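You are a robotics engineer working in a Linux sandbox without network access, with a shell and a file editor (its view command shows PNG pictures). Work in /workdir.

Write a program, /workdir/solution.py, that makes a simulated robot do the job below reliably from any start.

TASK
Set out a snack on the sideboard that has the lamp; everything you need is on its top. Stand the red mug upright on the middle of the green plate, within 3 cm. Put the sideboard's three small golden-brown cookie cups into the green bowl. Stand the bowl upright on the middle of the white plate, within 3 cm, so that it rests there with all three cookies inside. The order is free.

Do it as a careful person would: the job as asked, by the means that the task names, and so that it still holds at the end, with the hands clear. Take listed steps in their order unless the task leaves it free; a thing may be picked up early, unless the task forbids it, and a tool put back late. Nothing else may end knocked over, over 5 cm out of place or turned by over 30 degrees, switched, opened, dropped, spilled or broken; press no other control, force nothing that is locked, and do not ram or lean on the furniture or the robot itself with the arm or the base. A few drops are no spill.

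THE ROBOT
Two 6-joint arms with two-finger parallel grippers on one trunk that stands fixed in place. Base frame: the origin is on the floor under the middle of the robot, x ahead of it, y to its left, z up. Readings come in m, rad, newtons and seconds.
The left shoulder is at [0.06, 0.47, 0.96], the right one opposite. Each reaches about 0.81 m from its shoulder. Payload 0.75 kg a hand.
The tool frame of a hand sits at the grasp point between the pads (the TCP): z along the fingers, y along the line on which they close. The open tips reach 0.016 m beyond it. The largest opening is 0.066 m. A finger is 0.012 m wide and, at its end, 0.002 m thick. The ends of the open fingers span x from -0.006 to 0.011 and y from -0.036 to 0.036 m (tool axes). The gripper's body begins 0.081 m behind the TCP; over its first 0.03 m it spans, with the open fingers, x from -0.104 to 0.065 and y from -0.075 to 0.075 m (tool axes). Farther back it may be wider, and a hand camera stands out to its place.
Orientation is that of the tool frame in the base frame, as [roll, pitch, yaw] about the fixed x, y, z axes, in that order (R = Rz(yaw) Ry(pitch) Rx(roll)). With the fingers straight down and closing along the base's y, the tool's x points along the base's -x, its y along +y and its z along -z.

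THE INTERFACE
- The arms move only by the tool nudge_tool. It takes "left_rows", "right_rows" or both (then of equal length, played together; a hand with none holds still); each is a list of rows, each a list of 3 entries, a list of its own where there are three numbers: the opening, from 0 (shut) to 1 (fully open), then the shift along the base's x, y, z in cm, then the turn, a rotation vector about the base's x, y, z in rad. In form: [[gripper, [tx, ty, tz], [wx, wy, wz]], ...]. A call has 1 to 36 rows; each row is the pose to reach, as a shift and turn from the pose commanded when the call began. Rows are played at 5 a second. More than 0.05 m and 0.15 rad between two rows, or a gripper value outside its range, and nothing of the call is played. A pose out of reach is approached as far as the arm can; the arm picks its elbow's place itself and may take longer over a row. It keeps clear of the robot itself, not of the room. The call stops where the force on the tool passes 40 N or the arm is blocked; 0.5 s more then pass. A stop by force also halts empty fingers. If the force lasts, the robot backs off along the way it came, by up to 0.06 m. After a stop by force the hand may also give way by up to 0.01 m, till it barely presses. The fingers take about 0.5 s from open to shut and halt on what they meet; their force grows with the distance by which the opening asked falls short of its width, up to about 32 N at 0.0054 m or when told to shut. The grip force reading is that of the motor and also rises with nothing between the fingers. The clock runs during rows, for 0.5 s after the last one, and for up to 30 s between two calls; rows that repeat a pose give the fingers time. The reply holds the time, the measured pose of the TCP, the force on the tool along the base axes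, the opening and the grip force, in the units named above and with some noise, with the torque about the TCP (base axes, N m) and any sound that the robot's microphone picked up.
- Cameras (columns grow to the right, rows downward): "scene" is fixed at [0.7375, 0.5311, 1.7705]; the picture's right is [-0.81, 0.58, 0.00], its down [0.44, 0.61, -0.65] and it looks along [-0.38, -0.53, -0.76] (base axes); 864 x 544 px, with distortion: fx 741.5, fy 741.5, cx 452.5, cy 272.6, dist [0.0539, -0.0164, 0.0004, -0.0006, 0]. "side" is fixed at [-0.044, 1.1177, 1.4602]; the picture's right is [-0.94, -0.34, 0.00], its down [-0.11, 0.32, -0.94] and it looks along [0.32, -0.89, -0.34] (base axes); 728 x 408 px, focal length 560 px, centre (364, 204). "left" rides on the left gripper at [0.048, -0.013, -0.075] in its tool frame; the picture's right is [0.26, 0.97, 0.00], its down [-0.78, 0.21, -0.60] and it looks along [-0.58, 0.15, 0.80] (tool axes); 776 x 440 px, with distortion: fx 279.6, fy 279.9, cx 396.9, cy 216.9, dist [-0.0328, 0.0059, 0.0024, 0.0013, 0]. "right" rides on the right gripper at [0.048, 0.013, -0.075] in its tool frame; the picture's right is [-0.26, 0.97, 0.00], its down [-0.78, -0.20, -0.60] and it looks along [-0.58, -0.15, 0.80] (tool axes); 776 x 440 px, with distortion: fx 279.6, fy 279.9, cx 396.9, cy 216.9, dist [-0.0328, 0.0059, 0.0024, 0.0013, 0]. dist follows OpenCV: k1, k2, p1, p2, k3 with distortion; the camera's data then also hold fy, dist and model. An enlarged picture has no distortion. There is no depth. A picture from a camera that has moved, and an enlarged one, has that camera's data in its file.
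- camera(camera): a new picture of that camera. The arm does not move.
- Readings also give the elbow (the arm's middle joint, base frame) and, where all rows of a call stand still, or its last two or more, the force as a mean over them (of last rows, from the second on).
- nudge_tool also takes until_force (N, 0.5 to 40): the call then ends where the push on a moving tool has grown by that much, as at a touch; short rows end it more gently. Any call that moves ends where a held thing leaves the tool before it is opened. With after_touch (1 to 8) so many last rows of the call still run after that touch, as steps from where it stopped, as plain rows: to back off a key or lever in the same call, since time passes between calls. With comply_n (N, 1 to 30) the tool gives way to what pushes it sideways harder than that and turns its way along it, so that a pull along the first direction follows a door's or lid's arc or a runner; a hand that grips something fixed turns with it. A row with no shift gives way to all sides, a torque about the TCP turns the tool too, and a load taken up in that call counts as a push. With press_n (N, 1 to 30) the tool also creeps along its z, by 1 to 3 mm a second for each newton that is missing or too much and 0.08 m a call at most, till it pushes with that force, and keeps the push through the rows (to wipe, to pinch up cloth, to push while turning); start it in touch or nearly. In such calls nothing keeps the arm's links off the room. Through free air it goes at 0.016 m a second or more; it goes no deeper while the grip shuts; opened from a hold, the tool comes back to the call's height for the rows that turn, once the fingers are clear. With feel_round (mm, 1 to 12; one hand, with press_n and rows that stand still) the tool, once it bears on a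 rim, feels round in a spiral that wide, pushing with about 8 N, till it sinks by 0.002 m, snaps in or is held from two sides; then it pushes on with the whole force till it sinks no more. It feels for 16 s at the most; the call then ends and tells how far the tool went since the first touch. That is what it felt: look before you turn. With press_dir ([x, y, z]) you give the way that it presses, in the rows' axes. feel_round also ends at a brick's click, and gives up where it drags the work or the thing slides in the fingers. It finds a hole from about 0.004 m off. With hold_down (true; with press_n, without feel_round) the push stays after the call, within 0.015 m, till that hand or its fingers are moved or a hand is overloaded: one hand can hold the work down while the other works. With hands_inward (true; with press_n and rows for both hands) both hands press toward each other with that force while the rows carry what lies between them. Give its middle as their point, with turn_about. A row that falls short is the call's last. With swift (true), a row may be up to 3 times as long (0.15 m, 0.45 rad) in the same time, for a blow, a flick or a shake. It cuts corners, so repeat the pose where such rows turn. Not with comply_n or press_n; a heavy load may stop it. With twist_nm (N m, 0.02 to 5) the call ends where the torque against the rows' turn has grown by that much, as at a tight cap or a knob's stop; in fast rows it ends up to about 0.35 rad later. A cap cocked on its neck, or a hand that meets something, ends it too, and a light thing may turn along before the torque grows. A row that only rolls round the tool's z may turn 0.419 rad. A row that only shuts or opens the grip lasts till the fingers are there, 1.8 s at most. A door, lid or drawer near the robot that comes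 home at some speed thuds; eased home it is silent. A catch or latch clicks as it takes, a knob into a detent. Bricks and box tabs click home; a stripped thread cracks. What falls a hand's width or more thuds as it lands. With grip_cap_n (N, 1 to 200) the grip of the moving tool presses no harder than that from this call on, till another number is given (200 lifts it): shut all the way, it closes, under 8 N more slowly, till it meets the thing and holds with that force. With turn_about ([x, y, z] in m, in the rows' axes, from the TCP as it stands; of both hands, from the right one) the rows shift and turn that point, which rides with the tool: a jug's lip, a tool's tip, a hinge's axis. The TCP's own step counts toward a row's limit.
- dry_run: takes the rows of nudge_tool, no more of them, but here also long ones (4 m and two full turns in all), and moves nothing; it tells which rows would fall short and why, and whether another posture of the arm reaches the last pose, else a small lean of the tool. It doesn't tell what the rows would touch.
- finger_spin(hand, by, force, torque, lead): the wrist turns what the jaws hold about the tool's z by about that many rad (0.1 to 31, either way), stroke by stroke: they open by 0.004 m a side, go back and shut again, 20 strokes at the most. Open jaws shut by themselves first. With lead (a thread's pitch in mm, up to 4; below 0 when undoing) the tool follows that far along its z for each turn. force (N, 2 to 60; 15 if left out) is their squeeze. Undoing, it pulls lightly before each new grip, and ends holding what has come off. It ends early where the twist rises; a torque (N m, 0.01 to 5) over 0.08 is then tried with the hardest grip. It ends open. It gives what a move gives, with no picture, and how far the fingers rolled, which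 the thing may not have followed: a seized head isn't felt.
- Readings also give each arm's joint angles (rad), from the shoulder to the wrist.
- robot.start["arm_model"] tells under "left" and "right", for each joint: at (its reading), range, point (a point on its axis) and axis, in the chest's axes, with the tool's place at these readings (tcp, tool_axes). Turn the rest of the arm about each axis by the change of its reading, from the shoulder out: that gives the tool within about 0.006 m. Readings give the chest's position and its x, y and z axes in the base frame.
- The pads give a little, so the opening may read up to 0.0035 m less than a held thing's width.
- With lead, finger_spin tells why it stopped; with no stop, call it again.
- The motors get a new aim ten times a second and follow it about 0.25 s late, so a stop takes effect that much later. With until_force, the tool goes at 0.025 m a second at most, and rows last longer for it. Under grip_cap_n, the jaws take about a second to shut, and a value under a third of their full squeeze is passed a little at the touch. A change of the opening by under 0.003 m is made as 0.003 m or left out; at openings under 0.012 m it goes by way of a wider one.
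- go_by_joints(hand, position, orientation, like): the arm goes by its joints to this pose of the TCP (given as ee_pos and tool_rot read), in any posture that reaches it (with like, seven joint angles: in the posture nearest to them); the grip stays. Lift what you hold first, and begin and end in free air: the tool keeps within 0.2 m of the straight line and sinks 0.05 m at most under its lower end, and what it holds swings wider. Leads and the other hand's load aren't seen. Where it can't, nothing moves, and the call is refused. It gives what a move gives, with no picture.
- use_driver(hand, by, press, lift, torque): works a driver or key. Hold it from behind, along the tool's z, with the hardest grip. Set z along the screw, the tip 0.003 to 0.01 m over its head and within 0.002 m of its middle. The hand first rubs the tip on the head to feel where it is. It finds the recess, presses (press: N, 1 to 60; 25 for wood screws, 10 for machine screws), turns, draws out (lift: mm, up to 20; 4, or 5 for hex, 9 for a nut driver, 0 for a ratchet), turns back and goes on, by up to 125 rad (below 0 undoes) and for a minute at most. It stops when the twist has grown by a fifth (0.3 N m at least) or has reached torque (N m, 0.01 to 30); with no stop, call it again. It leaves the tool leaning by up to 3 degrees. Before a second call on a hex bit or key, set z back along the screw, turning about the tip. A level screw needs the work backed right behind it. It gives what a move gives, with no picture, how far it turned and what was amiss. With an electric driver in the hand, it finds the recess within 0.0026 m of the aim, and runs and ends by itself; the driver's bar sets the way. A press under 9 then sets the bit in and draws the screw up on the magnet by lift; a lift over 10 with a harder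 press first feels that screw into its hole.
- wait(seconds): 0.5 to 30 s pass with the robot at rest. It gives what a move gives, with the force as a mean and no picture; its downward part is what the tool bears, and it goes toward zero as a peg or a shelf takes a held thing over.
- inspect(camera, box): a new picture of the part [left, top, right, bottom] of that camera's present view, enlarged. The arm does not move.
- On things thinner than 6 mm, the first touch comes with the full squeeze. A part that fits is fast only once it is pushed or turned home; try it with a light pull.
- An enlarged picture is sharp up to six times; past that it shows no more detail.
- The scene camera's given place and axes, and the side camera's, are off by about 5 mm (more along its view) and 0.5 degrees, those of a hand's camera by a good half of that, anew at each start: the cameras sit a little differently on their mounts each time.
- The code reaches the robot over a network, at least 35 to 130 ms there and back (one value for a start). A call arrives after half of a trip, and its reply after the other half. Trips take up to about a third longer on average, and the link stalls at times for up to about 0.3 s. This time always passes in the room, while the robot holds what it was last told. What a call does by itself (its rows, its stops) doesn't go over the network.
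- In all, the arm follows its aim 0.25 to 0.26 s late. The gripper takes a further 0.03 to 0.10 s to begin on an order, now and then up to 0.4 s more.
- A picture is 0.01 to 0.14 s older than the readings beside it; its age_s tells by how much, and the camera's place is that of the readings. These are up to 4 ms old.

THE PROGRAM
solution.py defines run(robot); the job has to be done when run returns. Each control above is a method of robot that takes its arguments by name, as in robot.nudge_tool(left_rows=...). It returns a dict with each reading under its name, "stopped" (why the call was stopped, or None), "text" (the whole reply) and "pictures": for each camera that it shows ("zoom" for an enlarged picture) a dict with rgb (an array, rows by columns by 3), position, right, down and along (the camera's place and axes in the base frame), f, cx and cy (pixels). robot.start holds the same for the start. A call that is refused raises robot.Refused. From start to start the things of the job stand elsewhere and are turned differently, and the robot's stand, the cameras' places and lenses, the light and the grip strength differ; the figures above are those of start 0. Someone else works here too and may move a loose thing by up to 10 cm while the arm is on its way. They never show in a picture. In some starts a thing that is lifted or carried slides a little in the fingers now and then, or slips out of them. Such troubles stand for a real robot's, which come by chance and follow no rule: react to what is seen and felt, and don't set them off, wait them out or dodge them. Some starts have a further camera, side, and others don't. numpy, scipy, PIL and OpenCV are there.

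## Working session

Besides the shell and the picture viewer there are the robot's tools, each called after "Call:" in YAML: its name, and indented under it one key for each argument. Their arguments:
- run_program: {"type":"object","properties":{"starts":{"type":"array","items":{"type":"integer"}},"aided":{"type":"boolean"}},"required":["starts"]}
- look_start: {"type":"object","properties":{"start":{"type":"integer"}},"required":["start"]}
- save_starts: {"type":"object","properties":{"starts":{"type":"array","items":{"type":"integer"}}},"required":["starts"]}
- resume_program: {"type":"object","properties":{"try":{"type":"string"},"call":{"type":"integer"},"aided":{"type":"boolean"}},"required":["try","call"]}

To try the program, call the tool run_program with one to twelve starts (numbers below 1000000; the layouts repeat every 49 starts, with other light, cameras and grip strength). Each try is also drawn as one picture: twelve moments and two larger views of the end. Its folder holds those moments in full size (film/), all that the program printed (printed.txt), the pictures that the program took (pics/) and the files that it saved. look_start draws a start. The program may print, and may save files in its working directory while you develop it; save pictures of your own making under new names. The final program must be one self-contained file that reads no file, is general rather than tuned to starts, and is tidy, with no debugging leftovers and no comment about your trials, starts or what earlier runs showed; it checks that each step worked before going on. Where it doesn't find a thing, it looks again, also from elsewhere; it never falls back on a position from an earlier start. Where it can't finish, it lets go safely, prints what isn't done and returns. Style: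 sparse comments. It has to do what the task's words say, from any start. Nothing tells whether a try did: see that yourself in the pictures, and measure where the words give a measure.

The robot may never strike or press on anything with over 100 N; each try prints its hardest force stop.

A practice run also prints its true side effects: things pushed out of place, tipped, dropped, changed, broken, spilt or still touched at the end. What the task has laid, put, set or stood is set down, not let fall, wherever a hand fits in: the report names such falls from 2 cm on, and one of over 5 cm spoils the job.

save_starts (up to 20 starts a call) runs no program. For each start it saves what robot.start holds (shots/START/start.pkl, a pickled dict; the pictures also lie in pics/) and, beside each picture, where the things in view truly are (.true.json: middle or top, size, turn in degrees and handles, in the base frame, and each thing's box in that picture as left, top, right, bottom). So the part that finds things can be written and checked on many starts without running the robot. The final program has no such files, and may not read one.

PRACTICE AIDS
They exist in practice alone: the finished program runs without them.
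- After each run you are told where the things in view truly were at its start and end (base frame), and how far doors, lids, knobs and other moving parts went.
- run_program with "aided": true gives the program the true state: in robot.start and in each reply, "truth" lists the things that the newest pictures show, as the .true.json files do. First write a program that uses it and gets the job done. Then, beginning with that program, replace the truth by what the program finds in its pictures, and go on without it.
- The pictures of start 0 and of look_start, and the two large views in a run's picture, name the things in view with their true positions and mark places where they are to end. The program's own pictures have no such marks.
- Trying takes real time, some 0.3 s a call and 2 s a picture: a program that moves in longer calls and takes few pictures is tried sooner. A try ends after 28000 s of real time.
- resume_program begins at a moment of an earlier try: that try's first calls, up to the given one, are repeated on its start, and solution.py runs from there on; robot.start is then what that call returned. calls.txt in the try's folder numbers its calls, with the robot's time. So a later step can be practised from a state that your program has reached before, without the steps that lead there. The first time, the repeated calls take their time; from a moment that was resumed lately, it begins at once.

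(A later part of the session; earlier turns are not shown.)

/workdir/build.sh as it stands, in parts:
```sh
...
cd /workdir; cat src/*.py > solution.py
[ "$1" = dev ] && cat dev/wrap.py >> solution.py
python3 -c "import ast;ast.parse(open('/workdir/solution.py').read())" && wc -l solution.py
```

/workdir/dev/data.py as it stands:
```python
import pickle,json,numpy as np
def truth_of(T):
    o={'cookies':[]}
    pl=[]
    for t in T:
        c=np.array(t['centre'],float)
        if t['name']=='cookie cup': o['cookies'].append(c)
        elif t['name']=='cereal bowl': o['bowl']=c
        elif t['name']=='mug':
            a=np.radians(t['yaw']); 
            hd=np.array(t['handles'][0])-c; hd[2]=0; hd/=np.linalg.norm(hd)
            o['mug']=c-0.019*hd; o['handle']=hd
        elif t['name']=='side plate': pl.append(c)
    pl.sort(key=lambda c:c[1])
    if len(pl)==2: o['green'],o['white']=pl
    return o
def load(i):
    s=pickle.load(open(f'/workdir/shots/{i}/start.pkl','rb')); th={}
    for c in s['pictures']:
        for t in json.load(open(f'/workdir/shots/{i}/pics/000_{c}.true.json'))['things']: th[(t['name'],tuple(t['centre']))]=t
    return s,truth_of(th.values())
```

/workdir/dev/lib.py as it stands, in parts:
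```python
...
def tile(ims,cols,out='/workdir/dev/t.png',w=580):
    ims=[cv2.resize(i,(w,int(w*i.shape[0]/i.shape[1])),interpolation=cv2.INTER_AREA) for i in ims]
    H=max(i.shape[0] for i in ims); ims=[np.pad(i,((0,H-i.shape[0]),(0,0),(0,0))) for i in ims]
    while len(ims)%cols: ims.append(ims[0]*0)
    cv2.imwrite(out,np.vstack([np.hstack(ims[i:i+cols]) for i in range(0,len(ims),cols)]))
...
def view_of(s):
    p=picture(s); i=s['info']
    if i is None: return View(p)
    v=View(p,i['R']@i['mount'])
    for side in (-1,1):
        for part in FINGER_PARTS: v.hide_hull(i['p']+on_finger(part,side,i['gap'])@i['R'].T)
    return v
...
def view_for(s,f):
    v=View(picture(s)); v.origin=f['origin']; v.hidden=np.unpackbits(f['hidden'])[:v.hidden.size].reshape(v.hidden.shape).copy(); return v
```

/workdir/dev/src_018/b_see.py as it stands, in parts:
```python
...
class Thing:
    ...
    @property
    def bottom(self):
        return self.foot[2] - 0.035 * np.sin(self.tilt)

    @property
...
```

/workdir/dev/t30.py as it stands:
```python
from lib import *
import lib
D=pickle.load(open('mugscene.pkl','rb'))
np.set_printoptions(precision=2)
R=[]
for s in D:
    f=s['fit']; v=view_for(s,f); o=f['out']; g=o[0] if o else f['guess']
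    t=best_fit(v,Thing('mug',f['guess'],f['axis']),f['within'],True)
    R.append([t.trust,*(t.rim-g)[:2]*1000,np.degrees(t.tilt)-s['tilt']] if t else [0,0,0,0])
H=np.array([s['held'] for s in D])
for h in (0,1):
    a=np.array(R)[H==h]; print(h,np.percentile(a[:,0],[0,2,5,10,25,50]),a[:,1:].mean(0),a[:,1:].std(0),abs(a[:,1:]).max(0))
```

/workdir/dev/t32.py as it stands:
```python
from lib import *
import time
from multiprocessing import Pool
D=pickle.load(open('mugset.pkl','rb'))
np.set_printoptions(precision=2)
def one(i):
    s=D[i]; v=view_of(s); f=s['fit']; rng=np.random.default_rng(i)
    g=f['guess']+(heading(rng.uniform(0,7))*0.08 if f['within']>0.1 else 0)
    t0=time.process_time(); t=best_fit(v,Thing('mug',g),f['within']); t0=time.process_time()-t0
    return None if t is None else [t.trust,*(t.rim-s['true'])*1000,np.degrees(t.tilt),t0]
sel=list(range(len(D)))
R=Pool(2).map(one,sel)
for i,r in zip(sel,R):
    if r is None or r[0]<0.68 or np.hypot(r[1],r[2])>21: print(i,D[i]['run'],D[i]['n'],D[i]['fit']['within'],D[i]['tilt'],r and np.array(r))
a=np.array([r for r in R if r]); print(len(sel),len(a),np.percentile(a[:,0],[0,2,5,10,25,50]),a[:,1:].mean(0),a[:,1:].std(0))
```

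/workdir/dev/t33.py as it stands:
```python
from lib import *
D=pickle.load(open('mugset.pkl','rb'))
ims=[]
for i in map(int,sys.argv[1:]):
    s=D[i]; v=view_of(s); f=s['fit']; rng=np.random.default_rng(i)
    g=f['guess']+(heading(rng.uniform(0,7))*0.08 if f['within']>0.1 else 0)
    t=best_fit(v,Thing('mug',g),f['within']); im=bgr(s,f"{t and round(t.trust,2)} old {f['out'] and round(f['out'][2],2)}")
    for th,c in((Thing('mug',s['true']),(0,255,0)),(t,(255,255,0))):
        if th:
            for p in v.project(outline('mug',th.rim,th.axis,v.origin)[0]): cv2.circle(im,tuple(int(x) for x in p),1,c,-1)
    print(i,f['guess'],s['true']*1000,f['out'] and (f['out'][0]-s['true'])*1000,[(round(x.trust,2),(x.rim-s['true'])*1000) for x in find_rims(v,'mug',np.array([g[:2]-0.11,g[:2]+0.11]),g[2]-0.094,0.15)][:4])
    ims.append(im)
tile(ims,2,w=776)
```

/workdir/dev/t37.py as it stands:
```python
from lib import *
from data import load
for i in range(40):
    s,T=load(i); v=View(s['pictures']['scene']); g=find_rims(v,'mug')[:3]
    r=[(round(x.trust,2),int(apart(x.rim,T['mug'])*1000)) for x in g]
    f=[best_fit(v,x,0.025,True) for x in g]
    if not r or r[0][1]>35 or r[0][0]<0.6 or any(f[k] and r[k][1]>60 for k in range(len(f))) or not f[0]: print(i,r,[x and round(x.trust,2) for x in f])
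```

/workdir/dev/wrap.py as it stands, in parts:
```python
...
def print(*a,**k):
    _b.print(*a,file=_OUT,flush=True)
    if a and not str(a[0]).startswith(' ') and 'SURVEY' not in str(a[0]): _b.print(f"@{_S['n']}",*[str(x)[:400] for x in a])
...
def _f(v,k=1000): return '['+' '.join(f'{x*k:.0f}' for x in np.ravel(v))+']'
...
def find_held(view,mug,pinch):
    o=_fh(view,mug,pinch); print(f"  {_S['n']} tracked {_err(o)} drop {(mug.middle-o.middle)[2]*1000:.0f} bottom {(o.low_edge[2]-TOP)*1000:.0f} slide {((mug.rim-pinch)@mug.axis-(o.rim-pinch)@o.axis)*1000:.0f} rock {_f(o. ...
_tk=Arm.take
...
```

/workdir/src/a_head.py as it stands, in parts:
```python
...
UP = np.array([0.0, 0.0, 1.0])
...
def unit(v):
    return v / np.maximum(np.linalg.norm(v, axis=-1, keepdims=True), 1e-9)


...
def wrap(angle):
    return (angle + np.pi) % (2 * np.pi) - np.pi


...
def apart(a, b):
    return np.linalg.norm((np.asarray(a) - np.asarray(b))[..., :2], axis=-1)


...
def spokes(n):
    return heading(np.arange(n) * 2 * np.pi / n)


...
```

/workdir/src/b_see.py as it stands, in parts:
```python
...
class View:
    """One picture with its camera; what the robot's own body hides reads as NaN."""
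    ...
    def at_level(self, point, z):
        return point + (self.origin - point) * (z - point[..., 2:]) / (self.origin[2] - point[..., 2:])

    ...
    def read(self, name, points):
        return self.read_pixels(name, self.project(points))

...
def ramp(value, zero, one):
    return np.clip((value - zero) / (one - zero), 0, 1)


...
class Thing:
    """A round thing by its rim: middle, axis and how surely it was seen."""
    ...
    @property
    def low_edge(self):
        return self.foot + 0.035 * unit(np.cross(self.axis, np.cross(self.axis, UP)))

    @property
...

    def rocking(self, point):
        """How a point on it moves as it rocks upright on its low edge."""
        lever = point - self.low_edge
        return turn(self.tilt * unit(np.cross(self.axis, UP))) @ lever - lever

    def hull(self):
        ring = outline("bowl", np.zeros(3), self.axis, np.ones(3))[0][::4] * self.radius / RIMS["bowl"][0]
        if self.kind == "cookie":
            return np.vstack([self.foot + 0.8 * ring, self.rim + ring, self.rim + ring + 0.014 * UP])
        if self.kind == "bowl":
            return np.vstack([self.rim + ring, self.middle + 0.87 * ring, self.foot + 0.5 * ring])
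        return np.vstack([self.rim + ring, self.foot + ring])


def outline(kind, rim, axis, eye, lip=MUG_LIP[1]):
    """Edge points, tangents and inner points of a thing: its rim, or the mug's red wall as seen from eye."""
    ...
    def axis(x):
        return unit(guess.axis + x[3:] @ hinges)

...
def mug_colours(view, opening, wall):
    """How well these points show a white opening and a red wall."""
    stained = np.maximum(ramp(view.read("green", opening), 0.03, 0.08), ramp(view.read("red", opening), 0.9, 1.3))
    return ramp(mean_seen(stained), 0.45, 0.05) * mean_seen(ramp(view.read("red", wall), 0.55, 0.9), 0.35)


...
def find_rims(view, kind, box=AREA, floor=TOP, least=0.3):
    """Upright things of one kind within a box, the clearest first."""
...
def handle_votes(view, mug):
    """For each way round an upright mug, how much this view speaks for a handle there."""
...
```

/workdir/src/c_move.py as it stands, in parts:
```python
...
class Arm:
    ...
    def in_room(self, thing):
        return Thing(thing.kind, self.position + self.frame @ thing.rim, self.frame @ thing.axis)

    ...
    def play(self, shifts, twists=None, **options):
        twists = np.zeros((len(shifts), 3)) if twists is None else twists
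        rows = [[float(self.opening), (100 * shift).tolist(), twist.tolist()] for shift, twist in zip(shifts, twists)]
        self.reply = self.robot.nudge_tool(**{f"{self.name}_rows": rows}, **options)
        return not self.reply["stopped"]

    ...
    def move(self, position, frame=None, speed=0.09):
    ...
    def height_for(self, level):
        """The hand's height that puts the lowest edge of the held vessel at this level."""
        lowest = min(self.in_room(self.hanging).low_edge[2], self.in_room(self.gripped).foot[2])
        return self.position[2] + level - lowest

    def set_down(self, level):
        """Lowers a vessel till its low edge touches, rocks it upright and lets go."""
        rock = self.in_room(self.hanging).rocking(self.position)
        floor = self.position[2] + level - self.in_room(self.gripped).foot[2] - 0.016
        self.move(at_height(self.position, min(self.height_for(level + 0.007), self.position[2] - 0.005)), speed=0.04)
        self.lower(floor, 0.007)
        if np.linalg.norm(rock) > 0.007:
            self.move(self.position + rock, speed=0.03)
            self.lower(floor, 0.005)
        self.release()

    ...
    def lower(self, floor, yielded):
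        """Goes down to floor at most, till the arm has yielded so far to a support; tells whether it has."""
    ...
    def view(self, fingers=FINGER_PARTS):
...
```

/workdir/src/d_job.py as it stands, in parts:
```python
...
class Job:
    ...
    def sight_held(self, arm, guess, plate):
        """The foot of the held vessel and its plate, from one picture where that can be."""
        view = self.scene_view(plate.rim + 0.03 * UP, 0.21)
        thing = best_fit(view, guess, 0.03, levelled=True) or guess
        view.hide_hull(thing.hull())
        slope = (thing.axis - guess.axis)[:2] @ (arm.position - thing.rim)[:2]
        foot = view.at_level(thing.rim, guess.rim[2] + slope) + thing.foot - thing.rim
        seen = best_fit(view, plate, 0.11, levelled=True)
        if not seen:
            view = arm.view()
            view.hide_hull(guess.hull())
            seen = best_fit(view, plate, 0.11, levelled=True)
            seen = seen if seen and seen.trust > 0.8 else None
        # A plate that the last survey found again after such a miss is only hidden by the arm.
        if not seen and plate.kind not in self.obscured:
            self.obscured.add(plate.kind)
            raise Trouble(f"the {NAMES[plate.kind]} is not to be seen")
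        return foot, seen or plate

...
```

```bash
cd /workdir; cat dev/exp_resume.py; cat dev/exp_hop.py; grep -n "SURVEY" runs/019_start70/log.txt runs/019_start79/log.txt runs/018_start78/log.txt runs/013_start29/log.txt| cut -c1-60 | head -30; cd dev; python3 t33.py 392 325 >/dev/null
```

```text
def _run(robot):
    robot.start=dict(robot.start)
    if 'arm_model' not in robot.start:
        robot.start['arm_model']={'left':{'point':[0,[0.06,0.47,0]]},'right':{'point':[0,[0.06,-0.47,0]]}}
    robot.start['pictures']=robot.camera(camera='scene')['pictures']
    job=Job(robot); job.placed=3; job.content=np.zeros((400,3))
    for goal in 2*['bowl','mug']: job.pursue(goal)
    job.finish()


import random
_F={'k':None,'mode':0}
_play=Arm.play
def _play2(self,shifts,twists=None,**o):
    if self.load>1 and _F['k'] is not None:
        _F['k']-=1
        if _F['k']<0:
            _F['k']=None
            tw=np.zeros((len(shifts),3)) if twists is None else twists
            rows=[[0.0,(100*s).tolist(),t.tolist()] for s,t in zip(shifts,tw)]
            if _F['mode']==0:
                self.reply=self.robot.nudge_tool(**{f"{self.name}_rows":rows},grip_cap_n=_F['cap'])
            else:
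                for r in rows[:2]: r[0]=0.24
                self.reply=self.robot.nudge_tool(**{f"{self.name}_rows":rows})
            st=self.reply['stopped']
            self.reply=self.robot.nudge_tool(**{f"{self.name}_rows":[[0.0,[0,0,0],[0,0,0]]]*2},grip_cap_n=200)
            m=_th(_F['kind']); p=_pl(_F['kind'])
            print(f"FAULT mode{_F['mode']} cap{_F['cap']} off{apart(_true(_F['kind'])[0][0],p)*1000:.0f} z{m['centre'][2]} tilt{m['tilt']} gap{self.gap*1000:.1f}")
            return not st
    return _play(self,shifts,twists,**o)
Arm.play=_play2
def _th(kind): return [t for t in _S['T'] if t['name']=={'mug':'mug','bowl':'cereal bowl'}[kind]][0]
def _pl(kind): return np.array(sorted([t['centre'] for t in _S['T'] if t['name']=='side plate'],key=lambda c:c[1])[0 if kind=='mug' else -1])
def _back(job,kind,home):
    arm=job.hand('right' if kind=='mug' else 'left'); job.votes[:]=0
    th=job.reach_for(arm,job.known(kind),job.mug_grasp if kind=='mug' else job.bowl_grasp,0.44,0.042)
    held=arm.take(th,200,(0.003,0.02),3.0); z=arm.position[2]
    arm.move(arm.position+0.04*UP); fr=turn((arm.toward(home)-arm.toward(th.rim))*UP)@arm.frame
    arm.move(at_height(home-fr@held,z+0.04),fr); arm.move(at_height(arm.position,z+0.004),fr,0.04); arm.lower(z-0.02,0.008); arm.release(); job.survey()
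def _run(robot,kind='mug',cycles=5):
    job=Job(robot); job.survey(); home=job.things[kind].rim.copy(); home[0]=max(home[0],job.things['green'].rim[0]-0.22); _F['kind']=kind
    rnd=random.Random(int(home[0]*1e5)); p0=_pl(kind)
    for c in range(cycles):
        _F.update(k=rnd.randint(1,5),mode=c%2,cap=rnd.choice([1,2,3]))
        job.pursue(kind); job.pursue(kind)
        m=_th(kind); print(f"CYCLE done{job.done(kind)} tilt{m['tilt']} at{_f(m['centre'])} off{apart(m['centre'],_pl(kind))*1000:.0f} plate moved{apart(_pl(kind),p0)*1000:.0f}")
        _F['k']=None
        if not job.done(kind) or c==cycles-1: break
        _back(job,kind,home)
    job.finish()
runs/019_start70/log.txt:7:7 SURVEY bias[0 0] bowl[423 101 9
runs/019_start70/log.txt:13:9 SURVEY cookies cookie[361 244 
runs/019_start70/log.txt:101:81 SURVEY bias[7 9] bowl[431 11
runs/019_start70/log.txt:171:116 SURVEY bias[7 8] bowl[610 1
runs/019_start70/log.txt:222:158 SURVEY bias[7 7] bowl[610 1
runs/019_start79/log.txt:7:7 SURVEY bias[0 0] bowl[393 -25 9
runs/019_start79/log.txt:11:9 SURVEY cookies cookie[354 237 
runs/019_start79/log.txt:54:47 SURVEY bias[-7 4] bowl[381 -1
runs/019_start79/log.txt:61:51 SURVEY cookies cookie[352 237
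runs/019_start79/log.txt:122:103 SURVEY bias[-8 4] bowl[381 
runs/019_start79/log.txt:197:136 SURVEY bias[-7 4] bowl[599 
runs/019_start79/log.txt:224:163 SURVEY bias[-7 4] bowl[599 
runs/019_start79/log.txt:253:192 SURVEY bias[-6 5] bowl[599 
runs/019_start79/log.txt:281:222 SURVEY bias[1 5] bowl[607 1
runs/019_start79/log.txt:306:245 SURVEY bias[8 5] bowl[613 1
runs/019_start79/log.txt:339:274 SURVEY bias[7 5] bowl[613 1
runs/019_start79/log.txt:390:317 SURVEY bias[7 5] bowl[612 1
runs/019_start79/log.txt:399:325 SURVEY bias[7 5] bowl[612 1
runs/019_start79/log.txt:408:333 SURVEY bias[7 5] bowl[612 1
runs/018_start78/log.txt:7:7 SURVEY bias[0 0] bowl[431 94 96
runs/018_start78/log.txt:12:9 SURVEY cookies cookie[344 217 
runs/018_start78/log.txt:100:82 SURVEY bias[-4 3] bowl[427 9
runs/018_start78/log.txt:159:113 SURVEY bias[-4 4] bowl[610 
runs/018_start78/log.txt:213:153 SURVEY bias[-4 4] bowl[610 
runs/013_start29/log.txt:7:7 SURVEY bias[0 0] bowl[430 96 96
runs/013_start29/log.txt:12:9 SURVEY cookies cookie[345 215 
runs/013_start29/log.txt:99:84 SURVEY bias[-3 1] bowl[427 96
runs/013_start29/log.txt:143:112 SURVEY bias[-5 -4] bowl[610
runs/013_start29/log.txt:168:133 SURVEY bias[-3 1] bowl[611 
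```

View /workdir/dev/t.png

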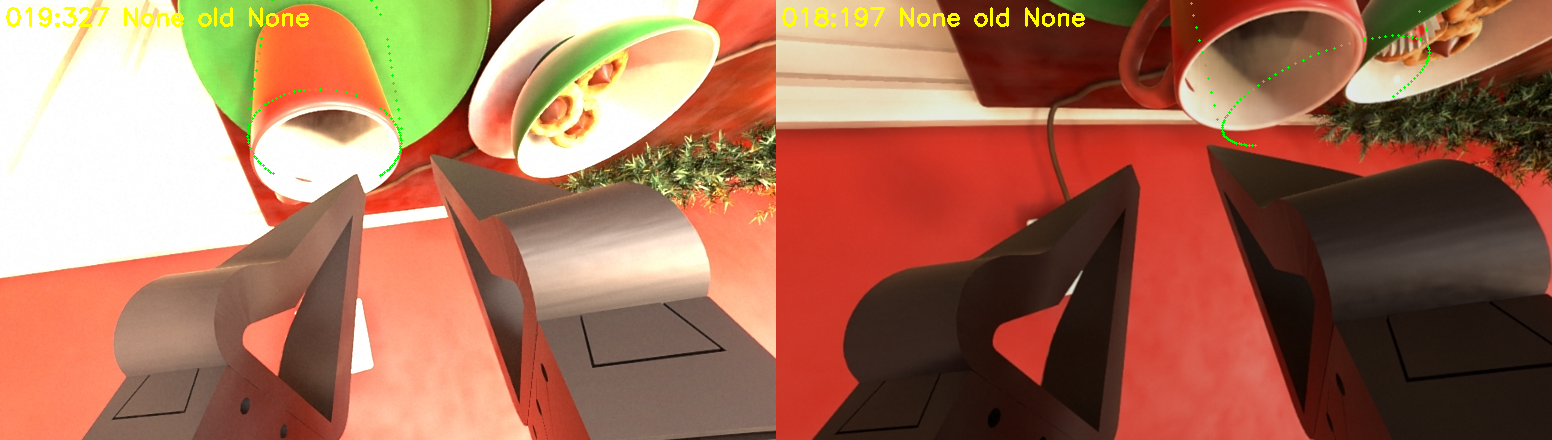

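```bash
cd /workdir/dev; cat > t44.py <<'E'
from lib import *
from data import load
np.set_printoptions(precision=2)
def st(v,rim,axis):
    e=outline('mug',rim,axis,v.origin)[0]-rim
    wall = rim + e[20:60] - np.tile([0.02, 0.06], 20)[:, None] * axis; op=rim+np.vstack([0.75*e[:80],0.4*e[:80]])
    w=v.read('glow',wall)
    return [np.nanpercentile(w,25),np.nanmedian(w),np.nanmedian(v.read('red',wall)),np.nanpercentile(v.read('light',op),75),np.nanmedian(v.read('light',op))]
for fn in ('mugset.pkl','mugscene.pkl'):
    D=pickle.load(open(fn,'rb')); A=[]
    for s in D:
        o=s['fit']['out']
        if o is None:
            if s['tilt']>3: continue
            o=(s['true'],UP)
        v=view_of(s) if fn=='mugset.pkl' else view_for(s,s['fit'])
        A.append(st(v,o[0],o[1]))
    A=np.array(A); print(fn); print(np.nanpercentile(A,[0,1,5,50,100],axis=0))
A=[]
for i in range(40):
    s,T=load(i); v=View(s['pictures']['scene'])
    for x in find_rims(v,'mug')[:3]:
        if apart(x.rim,T['mug'])>0.1: A.append(st(v,x.rim,UP))
print('false',len(A)); print(np.nanpercentile(A,[0,25,50,75,95,100],axis=0))
E
python3 t44.py
```

```text
mugset.pkl
[[3.22 4.81 0.64 4.64 4.56]
 [4.68 4.95 1.06 4.9  4.64]
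 [4.94 5.12 1.18 5.13 4.74]
 [5.16 5.28 1.65 5.39 5.2 ]
 [5.37 5.41 1.97 5.63 5.63]]
mugscene.pkl
[[4.68 4.81 0.97 4.23 4.01]
 [4.72 4.84 1.1  4.26 4.04]
 [4.81 4.91 1.26 4.36 4.18]
 [4.96 5.05 1.81 4.86 4.64]
 [5.22 5.28 2.61 5.47 5.24]]
false 68
[[3.76 3.93 0.78 3.87 3.48]
 [4.07 4.15 0.98 4.17 3.97]
 [4.27 4.33 1.03 4.38 4.24]
 [4.39 4.47 1.09 5.51 5.43]
 [4.51 4.56 1.21 5.63 5.57]
 [4.53 4.77 1.37 5.63 5.63]]
```

```bash
cd /workdir; python3 - <<'E'
def sub(s,a,b):
    assert s.count(a)==1,(s.count(a),a); return s.replace(a,b)
p='src/b_see.py'; s=open(p).read()
s=sub(s,'ramp(view.read("red", wall), 0.55, 0.9)','ramp(view.read("glow", wall), 4.35, 4.7)')
open(p,'w').write(s)
p='src/c_move.py'; s=open(p).read()
s=sub(s,'''        if np.linalg.norm(rock) > 0.007:
            self.move(self.position + rock, speed=0.03)
            self.lower(floor, 0.005)
''','''        if np.linalg.norm(rock) > 0.012:
            self.play(np.linspace(0, 1, 7)[1:, None] * rock)
''')
open(p,'w').write(s)
E
awk 'length>120 {print FILENAME": "FNR}' src/*.py; ./build.sh dev; cat dev/exp_resume.py >> solution.py; cd dev; OMP_NUM_THREADS=1 python3 t32.py | tail -12; python3 t30.py; python3 t37.py
```

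```text
1212 solution.py
184 014_start38 122 0.02 0 [  0.54   4.89 -10.68  -2.68   1.72   1.11]
185 014_start38 124 0.02 0 [ 0.66  6.37 -9.36 -5.15  3.5   1.34]
321 018_start70 175 0.02 11 [  0.94  18.92 -10.89 -14.92   7.48   0.63]
323 018_start70 186 0.02 11 [  0.91  18.49 -10.72 -15.18   7.58   1.05]
325 018_start70 197 0.11 11 None
328 018_start70 218 0.02 11 [  0.89  17.73 -11.93 -16.85   7.47   0.45]
372 019_start79 138 0.11 0 [ 0.74 23.1  11.95 -7.78  7.69  1.34]
373 019_start79 140 0.02 0 [  0.72  19.27  15.51 -11.65   6.47   1.04]
386 019_start79 249 0.02 0 [0.68 6.48 8.08 2.11 6.09 1.  ]
390 019_start79 280 0.02 0 [0.6  6.   8.7  3.9  6.15 0.95]
393 392 [0.54 0.71 0.75 0.77 0.81 0.87] [ 2.86 -1.17 -1.28  2.82  0.85] [4.75 5.28 4.32 1.98 0.23]
0 [0.88 0.9  0.91 0.92 0.94 0.96] [0.12 0.02 0.87] [0.29 0.89 0.42] [1.52 6.02 1.66]
1 [0.   0.83 0.89 0.92 0.95 0.96] [ 0.57 -0.84 -0.22] [0.55 1.29 0.88] [2.15 4.55 2.7 ]
1 [(0.74, 0), (0.45, 277), (0.42, 186)] [0.85, 0.52, None]
7 [(0.85, 10), (0.44, 213), (0.34, 77)] [0.94, 0.63, None]
8 [(0.83, 5), (0.43, 732), (0.43, 638)] [0.93, 0.55, None]
9 [(0.87, 14), (0.55, 343), (0.3, 214)] [0.94, 0.52, None]
13 [(0.93, 14), (0.49, 523), (0.52, 616)] [0.86, 0.53, 0.57]
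16 [(0.93, 11), (0.46, 638), (0.38, 453)] [0.91, 0.57, None]
18 [(0.83, 6), (0.46, 367), (0.42, 642)] [0.97, None, 0.63]
20 [(0.85, 7), (0.43, 760), (0.41, 783)] [0.94, 0.55, None]
32 [(0.82, 3), (0.39, 653)] [0.85, 0.57]
```

Call:
resume_program:
  try: "019_start70"
  call: 116
  aided: true

```text
start 70: the program ran to its end; ended at 216 s after 40 calls; force stops 0; side effects: none; picture: runs/020_start70/film.png
truly, at the start (base frame, m): mug middle [0.423, -0.083, 0.947], turned -90.0 degrees; side plate middle [0.6, -0.085, 0.91], turned -90.0 degrees; cookie cup middle [0.363, 0.23, 0.92], turned -87.0 degrees; cereal bowl middle [0.43, 0.1, 0.934], turned -90.0 degrees; cookie cup middle [0.438, 0.23, 0.921], turned 78.0 degrees; cookie cup middle [0.365, 0.368, 0.92], turned -122.0 degrees; side plate middle [0.61, 0.12, 0.911], turned -90.0 degrees; lamp knob middle [0.399, 0.614, 0.985], turned to 90.0 degrees (shut 0.0, open 90.0); table lamp cord middle [0.647, 0.228, 0.913]
truly, at the end (base frame, m): mug middle [0.61, -0.086, 0.954], turned -81.0 degrees; side plate middle [0.6, -0.085, 0.91], turned -90.0 degrees; cookie cup middle [0.595, 0.097, 0.94], turned -152.0 degrees; cereal bowl middle [0.609, 0.121, 0.941], turned -122.0 degrees; cookie cup middle [0.605, 0.14, 0.936], turned 30.0 degrees; cookie cup middle [0.635, 0.108, 0.947], turned -123.0 degrees; side plate middle [0.61, 0.12, 0.911], turned -90.0 degrees; lamp knob middle [0.399, 0.614, 0.985], turned to 90.0 degrees (shut 0.0, open 90.0)
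truly, parts that move: lamp knob turns from 0 (shut) to 90 (open) degrees: 90 at the start, 90 to 90 on the way, 90 at the end; right sideboard drawer slides from 0 (shut) to 340 (open) mm: 0 at the start, 0 to 0 on the way, 0 at the end; wide sideboard drawer slides from 0 (shut) to 340 (open) mm: 0 at the start, 0 to 0 on the way, 0 at the end
@40 END 40 calls 213s real 76
```

Call:
resume_program:
  try: "019_start79"
  call: 136
  aided: true

```text
start 79: the program ran to its end; ended at 239 s after 43 calls; force stops 0; side effects: none; picture: runs/021_start79/film.png
truly, at the start (base frame, m): mug middle [0.37, -0.217, 0.947], turned -90.0 degrees; side plate middle [0.6, -0.185, 0.91], turned -90.0 degrees; cookie cup middle [0.338, 0.113, 0.92], turned -134.0 degrees; cereal bowl middle [0.389, -0.022, 0.934], turned -172.0 degrees; cookie cup middle [0.466, 0.22, 0.921], turned 176.0 degrees; cookie cup middle [0.363, 0.241, 0.92], turned -162.0 degrees; side plate middle [0.61, 0.02, 0.911], turned -90.0 degrees; table lamp cord middle [0.647, 0.128, 0.913]
truly, at the end (base frame, m): mug middle [0.602, -0.212, 0.954], turned -91.0 degrees; side plate middle [0.6, -0.185, 0.91], turned -90.0 degrees; cookie cup middle [0.585, 0.012, 0.935], turned -94.0 degrees; cereal bowl middle [0.603, 0.014, 0.941], turned -129.0 degrees; cookie cup middle [0.63, 0.021, 0.944], turned -120.0 degrees; cookie cup middle [0.611, -0.02, 0.95], turned 152.0 degrees; side plate middle [0.61, 0.02, 0.911], turned -90.0 degrees; lamp knob middle [0.399, 0.514, 0.985], turned to 90.0 degrees (shut 0.0, open 90.0); table lamp middle [0.399, 0.602, 1.075], turned -90.0 degrees
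truly, parts that move: lamp knob turns from 0 (shut) to 90 (open) degrees: 90 at the start, 90 to 90 on the way, 90 at the end; right sideboard drawer slides from 0 (shut) to 340 (open) mm: 0 at the start, 0 to 0 on the way, 0 at the end; wide sideboard drawer slides from 0 (shut) to 340 (open) mm: 0 at the start, 0 to 0 on the way, 0 at the end
@43 END 43 calls 236s real 101
```

```bash
cd /workdir/runs; for d in 020_start70 021_start79; do grep "look mug" $d/log.txt; grep tracked $d/log.txt | head -n -1; tac $d/log.txt | awk '{print} /tracked/{exit}' | tac | cut -c1-190; done
```

```text
  8 look mug[431 -75 983] tr0.74 tl0 e[8 -11 -11]/0 mt0.74 handle[-0 -100] v0.51
  10 look mug[433 -74 984] tr0.79 tl0 e[10 -10 -10]/0 mt0.74 handle[-0 -100] v1.02
  15 tracked mug[438 -69 1019] tr0.77 tl12 e[3 -18 -8]/15 drop -0 bottom 20 slide 1 rock [12 14 -6]
  17 tracked mug[467 -78 1024] tr0.78 tl12 e[2 -18 -7]/14 drop -0 bottom 25 slide 0 rock [12 13 -6]
  19 tracked mug[499 -78 1019] tr0.81 tl11 e[2 -17 -7]/14 drop 0 bottom 20 slide 0 rock [13 12 -6]
  21 tracked mug[532 -82 1018] tr0.82 tl12 e[2 -17 -7]/14 drop -0 bottom 19 slide 0 rock [13 12 -6]
  23 tracked mug[563 -85 1018] tr0.81 tl12 e[-0 -17 -6]/14 drop -0 bottom 18 slide 0 rock [14 11 -6]
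  25 tracked mug[594 -85 1007] tr0.79 tl12 e[0 -17 -7]/14 drop 0 bottom 8 slide 0 rock [14 11 -6]
  26 fit mug[594 -85 1018] -> mug[592 -85 1018] tr0.95 tl13 e[-1 -16 3]/14
  26 fit green[592 -85 919] -> green[608 -95 919] tr0.83 tl0 e[8 -10 0]/0
  held guess foot[610 -73 926] used foot[610 -72 926] plate[608 -95 919]
      ~27 mug [593 -104 965] tilt 13 d16
   27 198s r mv[575 -68 998] e[2 -2 -3] F[26 22 0] g5.7
      ~28 mug [594 -105 959] tilt 14 d6
   28 199s r mv[577 -70 990] e[0 -0 0] F[21 19 1] g5.7
  31 lower [963 7] True at[579 -70 987]
      ~32 mug [605 -97 961] tilt 15 d13
      ~33 mug [609 -87 954] tilt 1 d13
  33 grip (0.42,) g27.8 f0.2 at[588 -63 991]
   34 208s r mv[560 -83 1041] e[4 3 1] F[23 18 4] g27.8
  handle [-26 -97 0]
   35 213s r mv[267 -313 1090] e[-1 -1 10] F[10 8 7] g27.8
  37 fit bowl[605 114 974] -> bowl[619 109 974] tr1.00 tl1 e[10 -12 -1]/1
  38 fit mug[620 -90 1000] -> mug[616 -80 1000] tr1.00 tl1 e[8 -13 -1]/0
  39 fit green[608 -92 919] -> green[608 -95 919] tr1.00 tl0 e[8 -10 0]/0
  40 fit white[620 112 920] -> white[619 109 920] tr1.00 tl1 e[9 -11 0]/1
40 SURVEY bias[16 -10] bowl[619 109 974] tr1.00 tl1 e[10 -12 -1]/1 | mug[616 -80 1000] tr1.00 tl1 e[8 -13 -1]/0 | green[608 -95 919] tr1.00 tl0 e[8 -10 0]/0 | white[619 109 920] tr1.00 tl1 e
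END 40 calls 213s real 76
  8 look mug[385 -194 994] tr0.75 tl0 e[15 4 0]/0 mt0.94 handle[0 -0] v0.03
  10 look mug[383 -190 992] tr0.71 tl0 e[13 8 -2]/0 mt0.94 handle[0 -0] v0.05
  14 tracked mug[389 -181 1006] tr0.59 tl2 e[12 12 -7]/3 drop 6 bottom 11 slide 6 rock [-2 -2 -1]
  16 tracked mug[415 -187 1013] tr0.68 tl6 e[8 10 -1]/3 drop -1 bottom 16 slide 3 rock [8 -3 0]
  18 tracked mug[447 -185 1024] tr0.74 tl6 e[8 10 -1]/3 drop -1 bottom 27 slide 3 rock [7 -3 0]
  20 tracked mug[478 -186 1027] tr0.76 tl6 e[8 9 -1]/3 drop -1 bottom 30 slide 3 rock [7 -3 0]
  22 tracked mug[510 -187 1025] tr0.75 tl6 e[7 9 -1]/3 drop -1 bottom 28 slide 3 rock [7 -4 0]
  24 tracked mug[541 -182 1026] tr0.78 tl6 e[6 9 -1]/3 drop -1 bottom 29 slide 3 rock [8 -3 -0]
  26 tracked mug[573 -184 1025] tr0.79 tl6 e[6 8 -1]/3 drop -1 bottom 28 slide 3 rock [8 -4 0]
  28 tracked mug[604 -183 1012] tr0.77 tl6 e[6 9 -1]/3 drop -1 bottom 15 slide 2 rock [8 -3 -0]
  29 fit mug[604 -183 1014] -> mug[613 -192 1014] tr0.90 tl4 e[15 0 0]/3
  29 fit green[603 -186 919] -> green[616 -181 919] tr1.00 tl1 e[16 4 0]/0
  held guess foot[613 -188 921] used foot[613 -178 914] plate[616 -181 919]
   30 223s r mv[590 -156 993] e[2 1 1] F[-25 -14 -11] g7.2
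      ~31 mug [600 -214 960] tilt 3 d7
   31 225s r mv[592 -156 989] e[-2 -1 -3] F[7 3 4] g7.2
  35 lower [963 7] True at[591 -156 980]
  36 grip (0.42,) g27.8 f0.2 at[591 -156 978]
   37 231s r mv[570 -167 1034] e[3 5 5] F[-1 -2 -9] g28.1
  handle [0 0 0]
   38 236s r mv[267 -313 1090] e[-3 -3 7] F[9 6 6] g28.1
  40 fit bowl[605 22 974] -> bowl[619 19 974] tr1.00 tl1 e[16 5 -1]/1
  41 fit mug[615 -180 1000] -> mug[617 -188 1000] tr0.97 tl1 e[15 5 -1]/0
  42 fit green[616 -180 919] -> green[616 -181 919] tr1.00 tl1 e[16 4 0]/0
  43 fit white[624 24 920] -> white[626 25 920] tr1.00 tl1 e[16 5 0]/1
43 SURVEY bias[13 6] bowl[619 19 974] tr1.00 tl1 e[16 5 -1]/1 | mug[617 -188 1000] tr0.97 tl1 e[15 5 -1]/0 | green[616 -181 919] tr1.00 tl1 e[16 4 0]/0 | white[626 25 920] tr1.00 tl1 e[16 5 
END 43 calls 236s real 101
```

```bash
cd /workdir; python3 - <<'E'
def sub(s,a,b):
    assert s.count(a)==1,(s.count(a),a); return s.replace(a,b)
p='src/b_see.py'; s=open(p).read()
a=s.index('    def rocking('); b=s.index('    def hull(')
s=s[:a]+s[b:]
s=sub(s,'''    def low_edge(self):
        return self.foot + 0.035 * unit(np.cross(self.axis, np.cross(self.axis, UP)))
''','''    def bottom(self):
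        return self.foot[2] - 0.035 * np.sin(self.tilt)
''')
open(p,'w').write(s)
p='src/c_move.py'; s=open(p).read()
s=sub(s,".low_edge[2]",".bottom")
s=sub(s,'''        """Lowers a vessel till its low edge touches, rocks it upright and lets go."""
        rock = self.in_room(self.hanging).rocking(self.position)
''','')
s=sub(s,'''        if np.linalg.norm(rock) > 0.012:
            self.play(np.linspace(0, 1, 7)[1:, None] * rock)
''','')
open(p,'w').write(s)
p='src/d_job.py'; s=open(p).read()
s=sub(s,'''        slope = (thing.axis - guess.axis)[:2] @ (arm.position - thing.rim)[:2]
        foot = view.at_level(thing.rim, guess.rim[2] + slope) + thing.foot - thing.rim
''','''        dip = (thing.axis - guess.axis)[:2] @ (thing.rim - arm.position)[:2] * (guess.kind == "bowl")
        foot = view.at_level(thing.rim, guess.rim[2] - dip) + thing.foot - thing.rim
''')
open(p,'w').write(s)
p='dev/wrap.py'; s=open(p).read()
s=s.replace("o.low_edge[2]","o.bottom").replace(" rock {_f(o.rocking(pinch))}"," axis {_f(o.axis[:2],100)}")
open(p,'w').write(s)
E
cd dev; cat > t45.py <<'E'
from lib import *
D=pickle.load(open('mugscene.pkl','rb')); R=[]
for s in D:
    if s['held'] or s['tilt']>3: continue
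    f=s['fit']; v=view_for(s,f); o=f['out']; m=s['m']; h=unit((np.array(m['handles'][0])-m['centre'])*[1,1,0])
    x=handle_votes(v,Thing('mug',o[0],o[1]))
    R.append([x.max(),np.degrees(np.arccos(np.clip(spokes(48)[x.argmax()]@h,-1,1))),np.degrees(np.arccos(unit((v.origin-o[0])*[1,1,0])@h)),m['centre'][0]>0.5])
R=np.array(R); v,e,a,on=R.T
print(len(R),(v>0.12).sum(),'right',np.percentile(v[e<30],[0,5,25,50])*100,'wrong',np.sort(v[e>=30])[::-1][:10]*100)
for lo,hi in((0,30),(30,60),(60,90),(90,120),(120,150),(150,181)):
    k=(a>=lo)&(a<hi); print(lo,k.sum(),(k&(v>0.12)&(e<30)).sum(),(k&(v>0.12)&(e>=30)).sum())
E
python3 t45.py
```

```text
119 43 right [-12.    0.1   5.2  11.5] wrong [13.  13.  10.9  8.9  8.   4.7  4.5  4.3  1.4  1. ]
0 34 11 1
30 30 23 0
60 0 0 0
90 0 0 0
120 9 5 0
150 46 2 1
```

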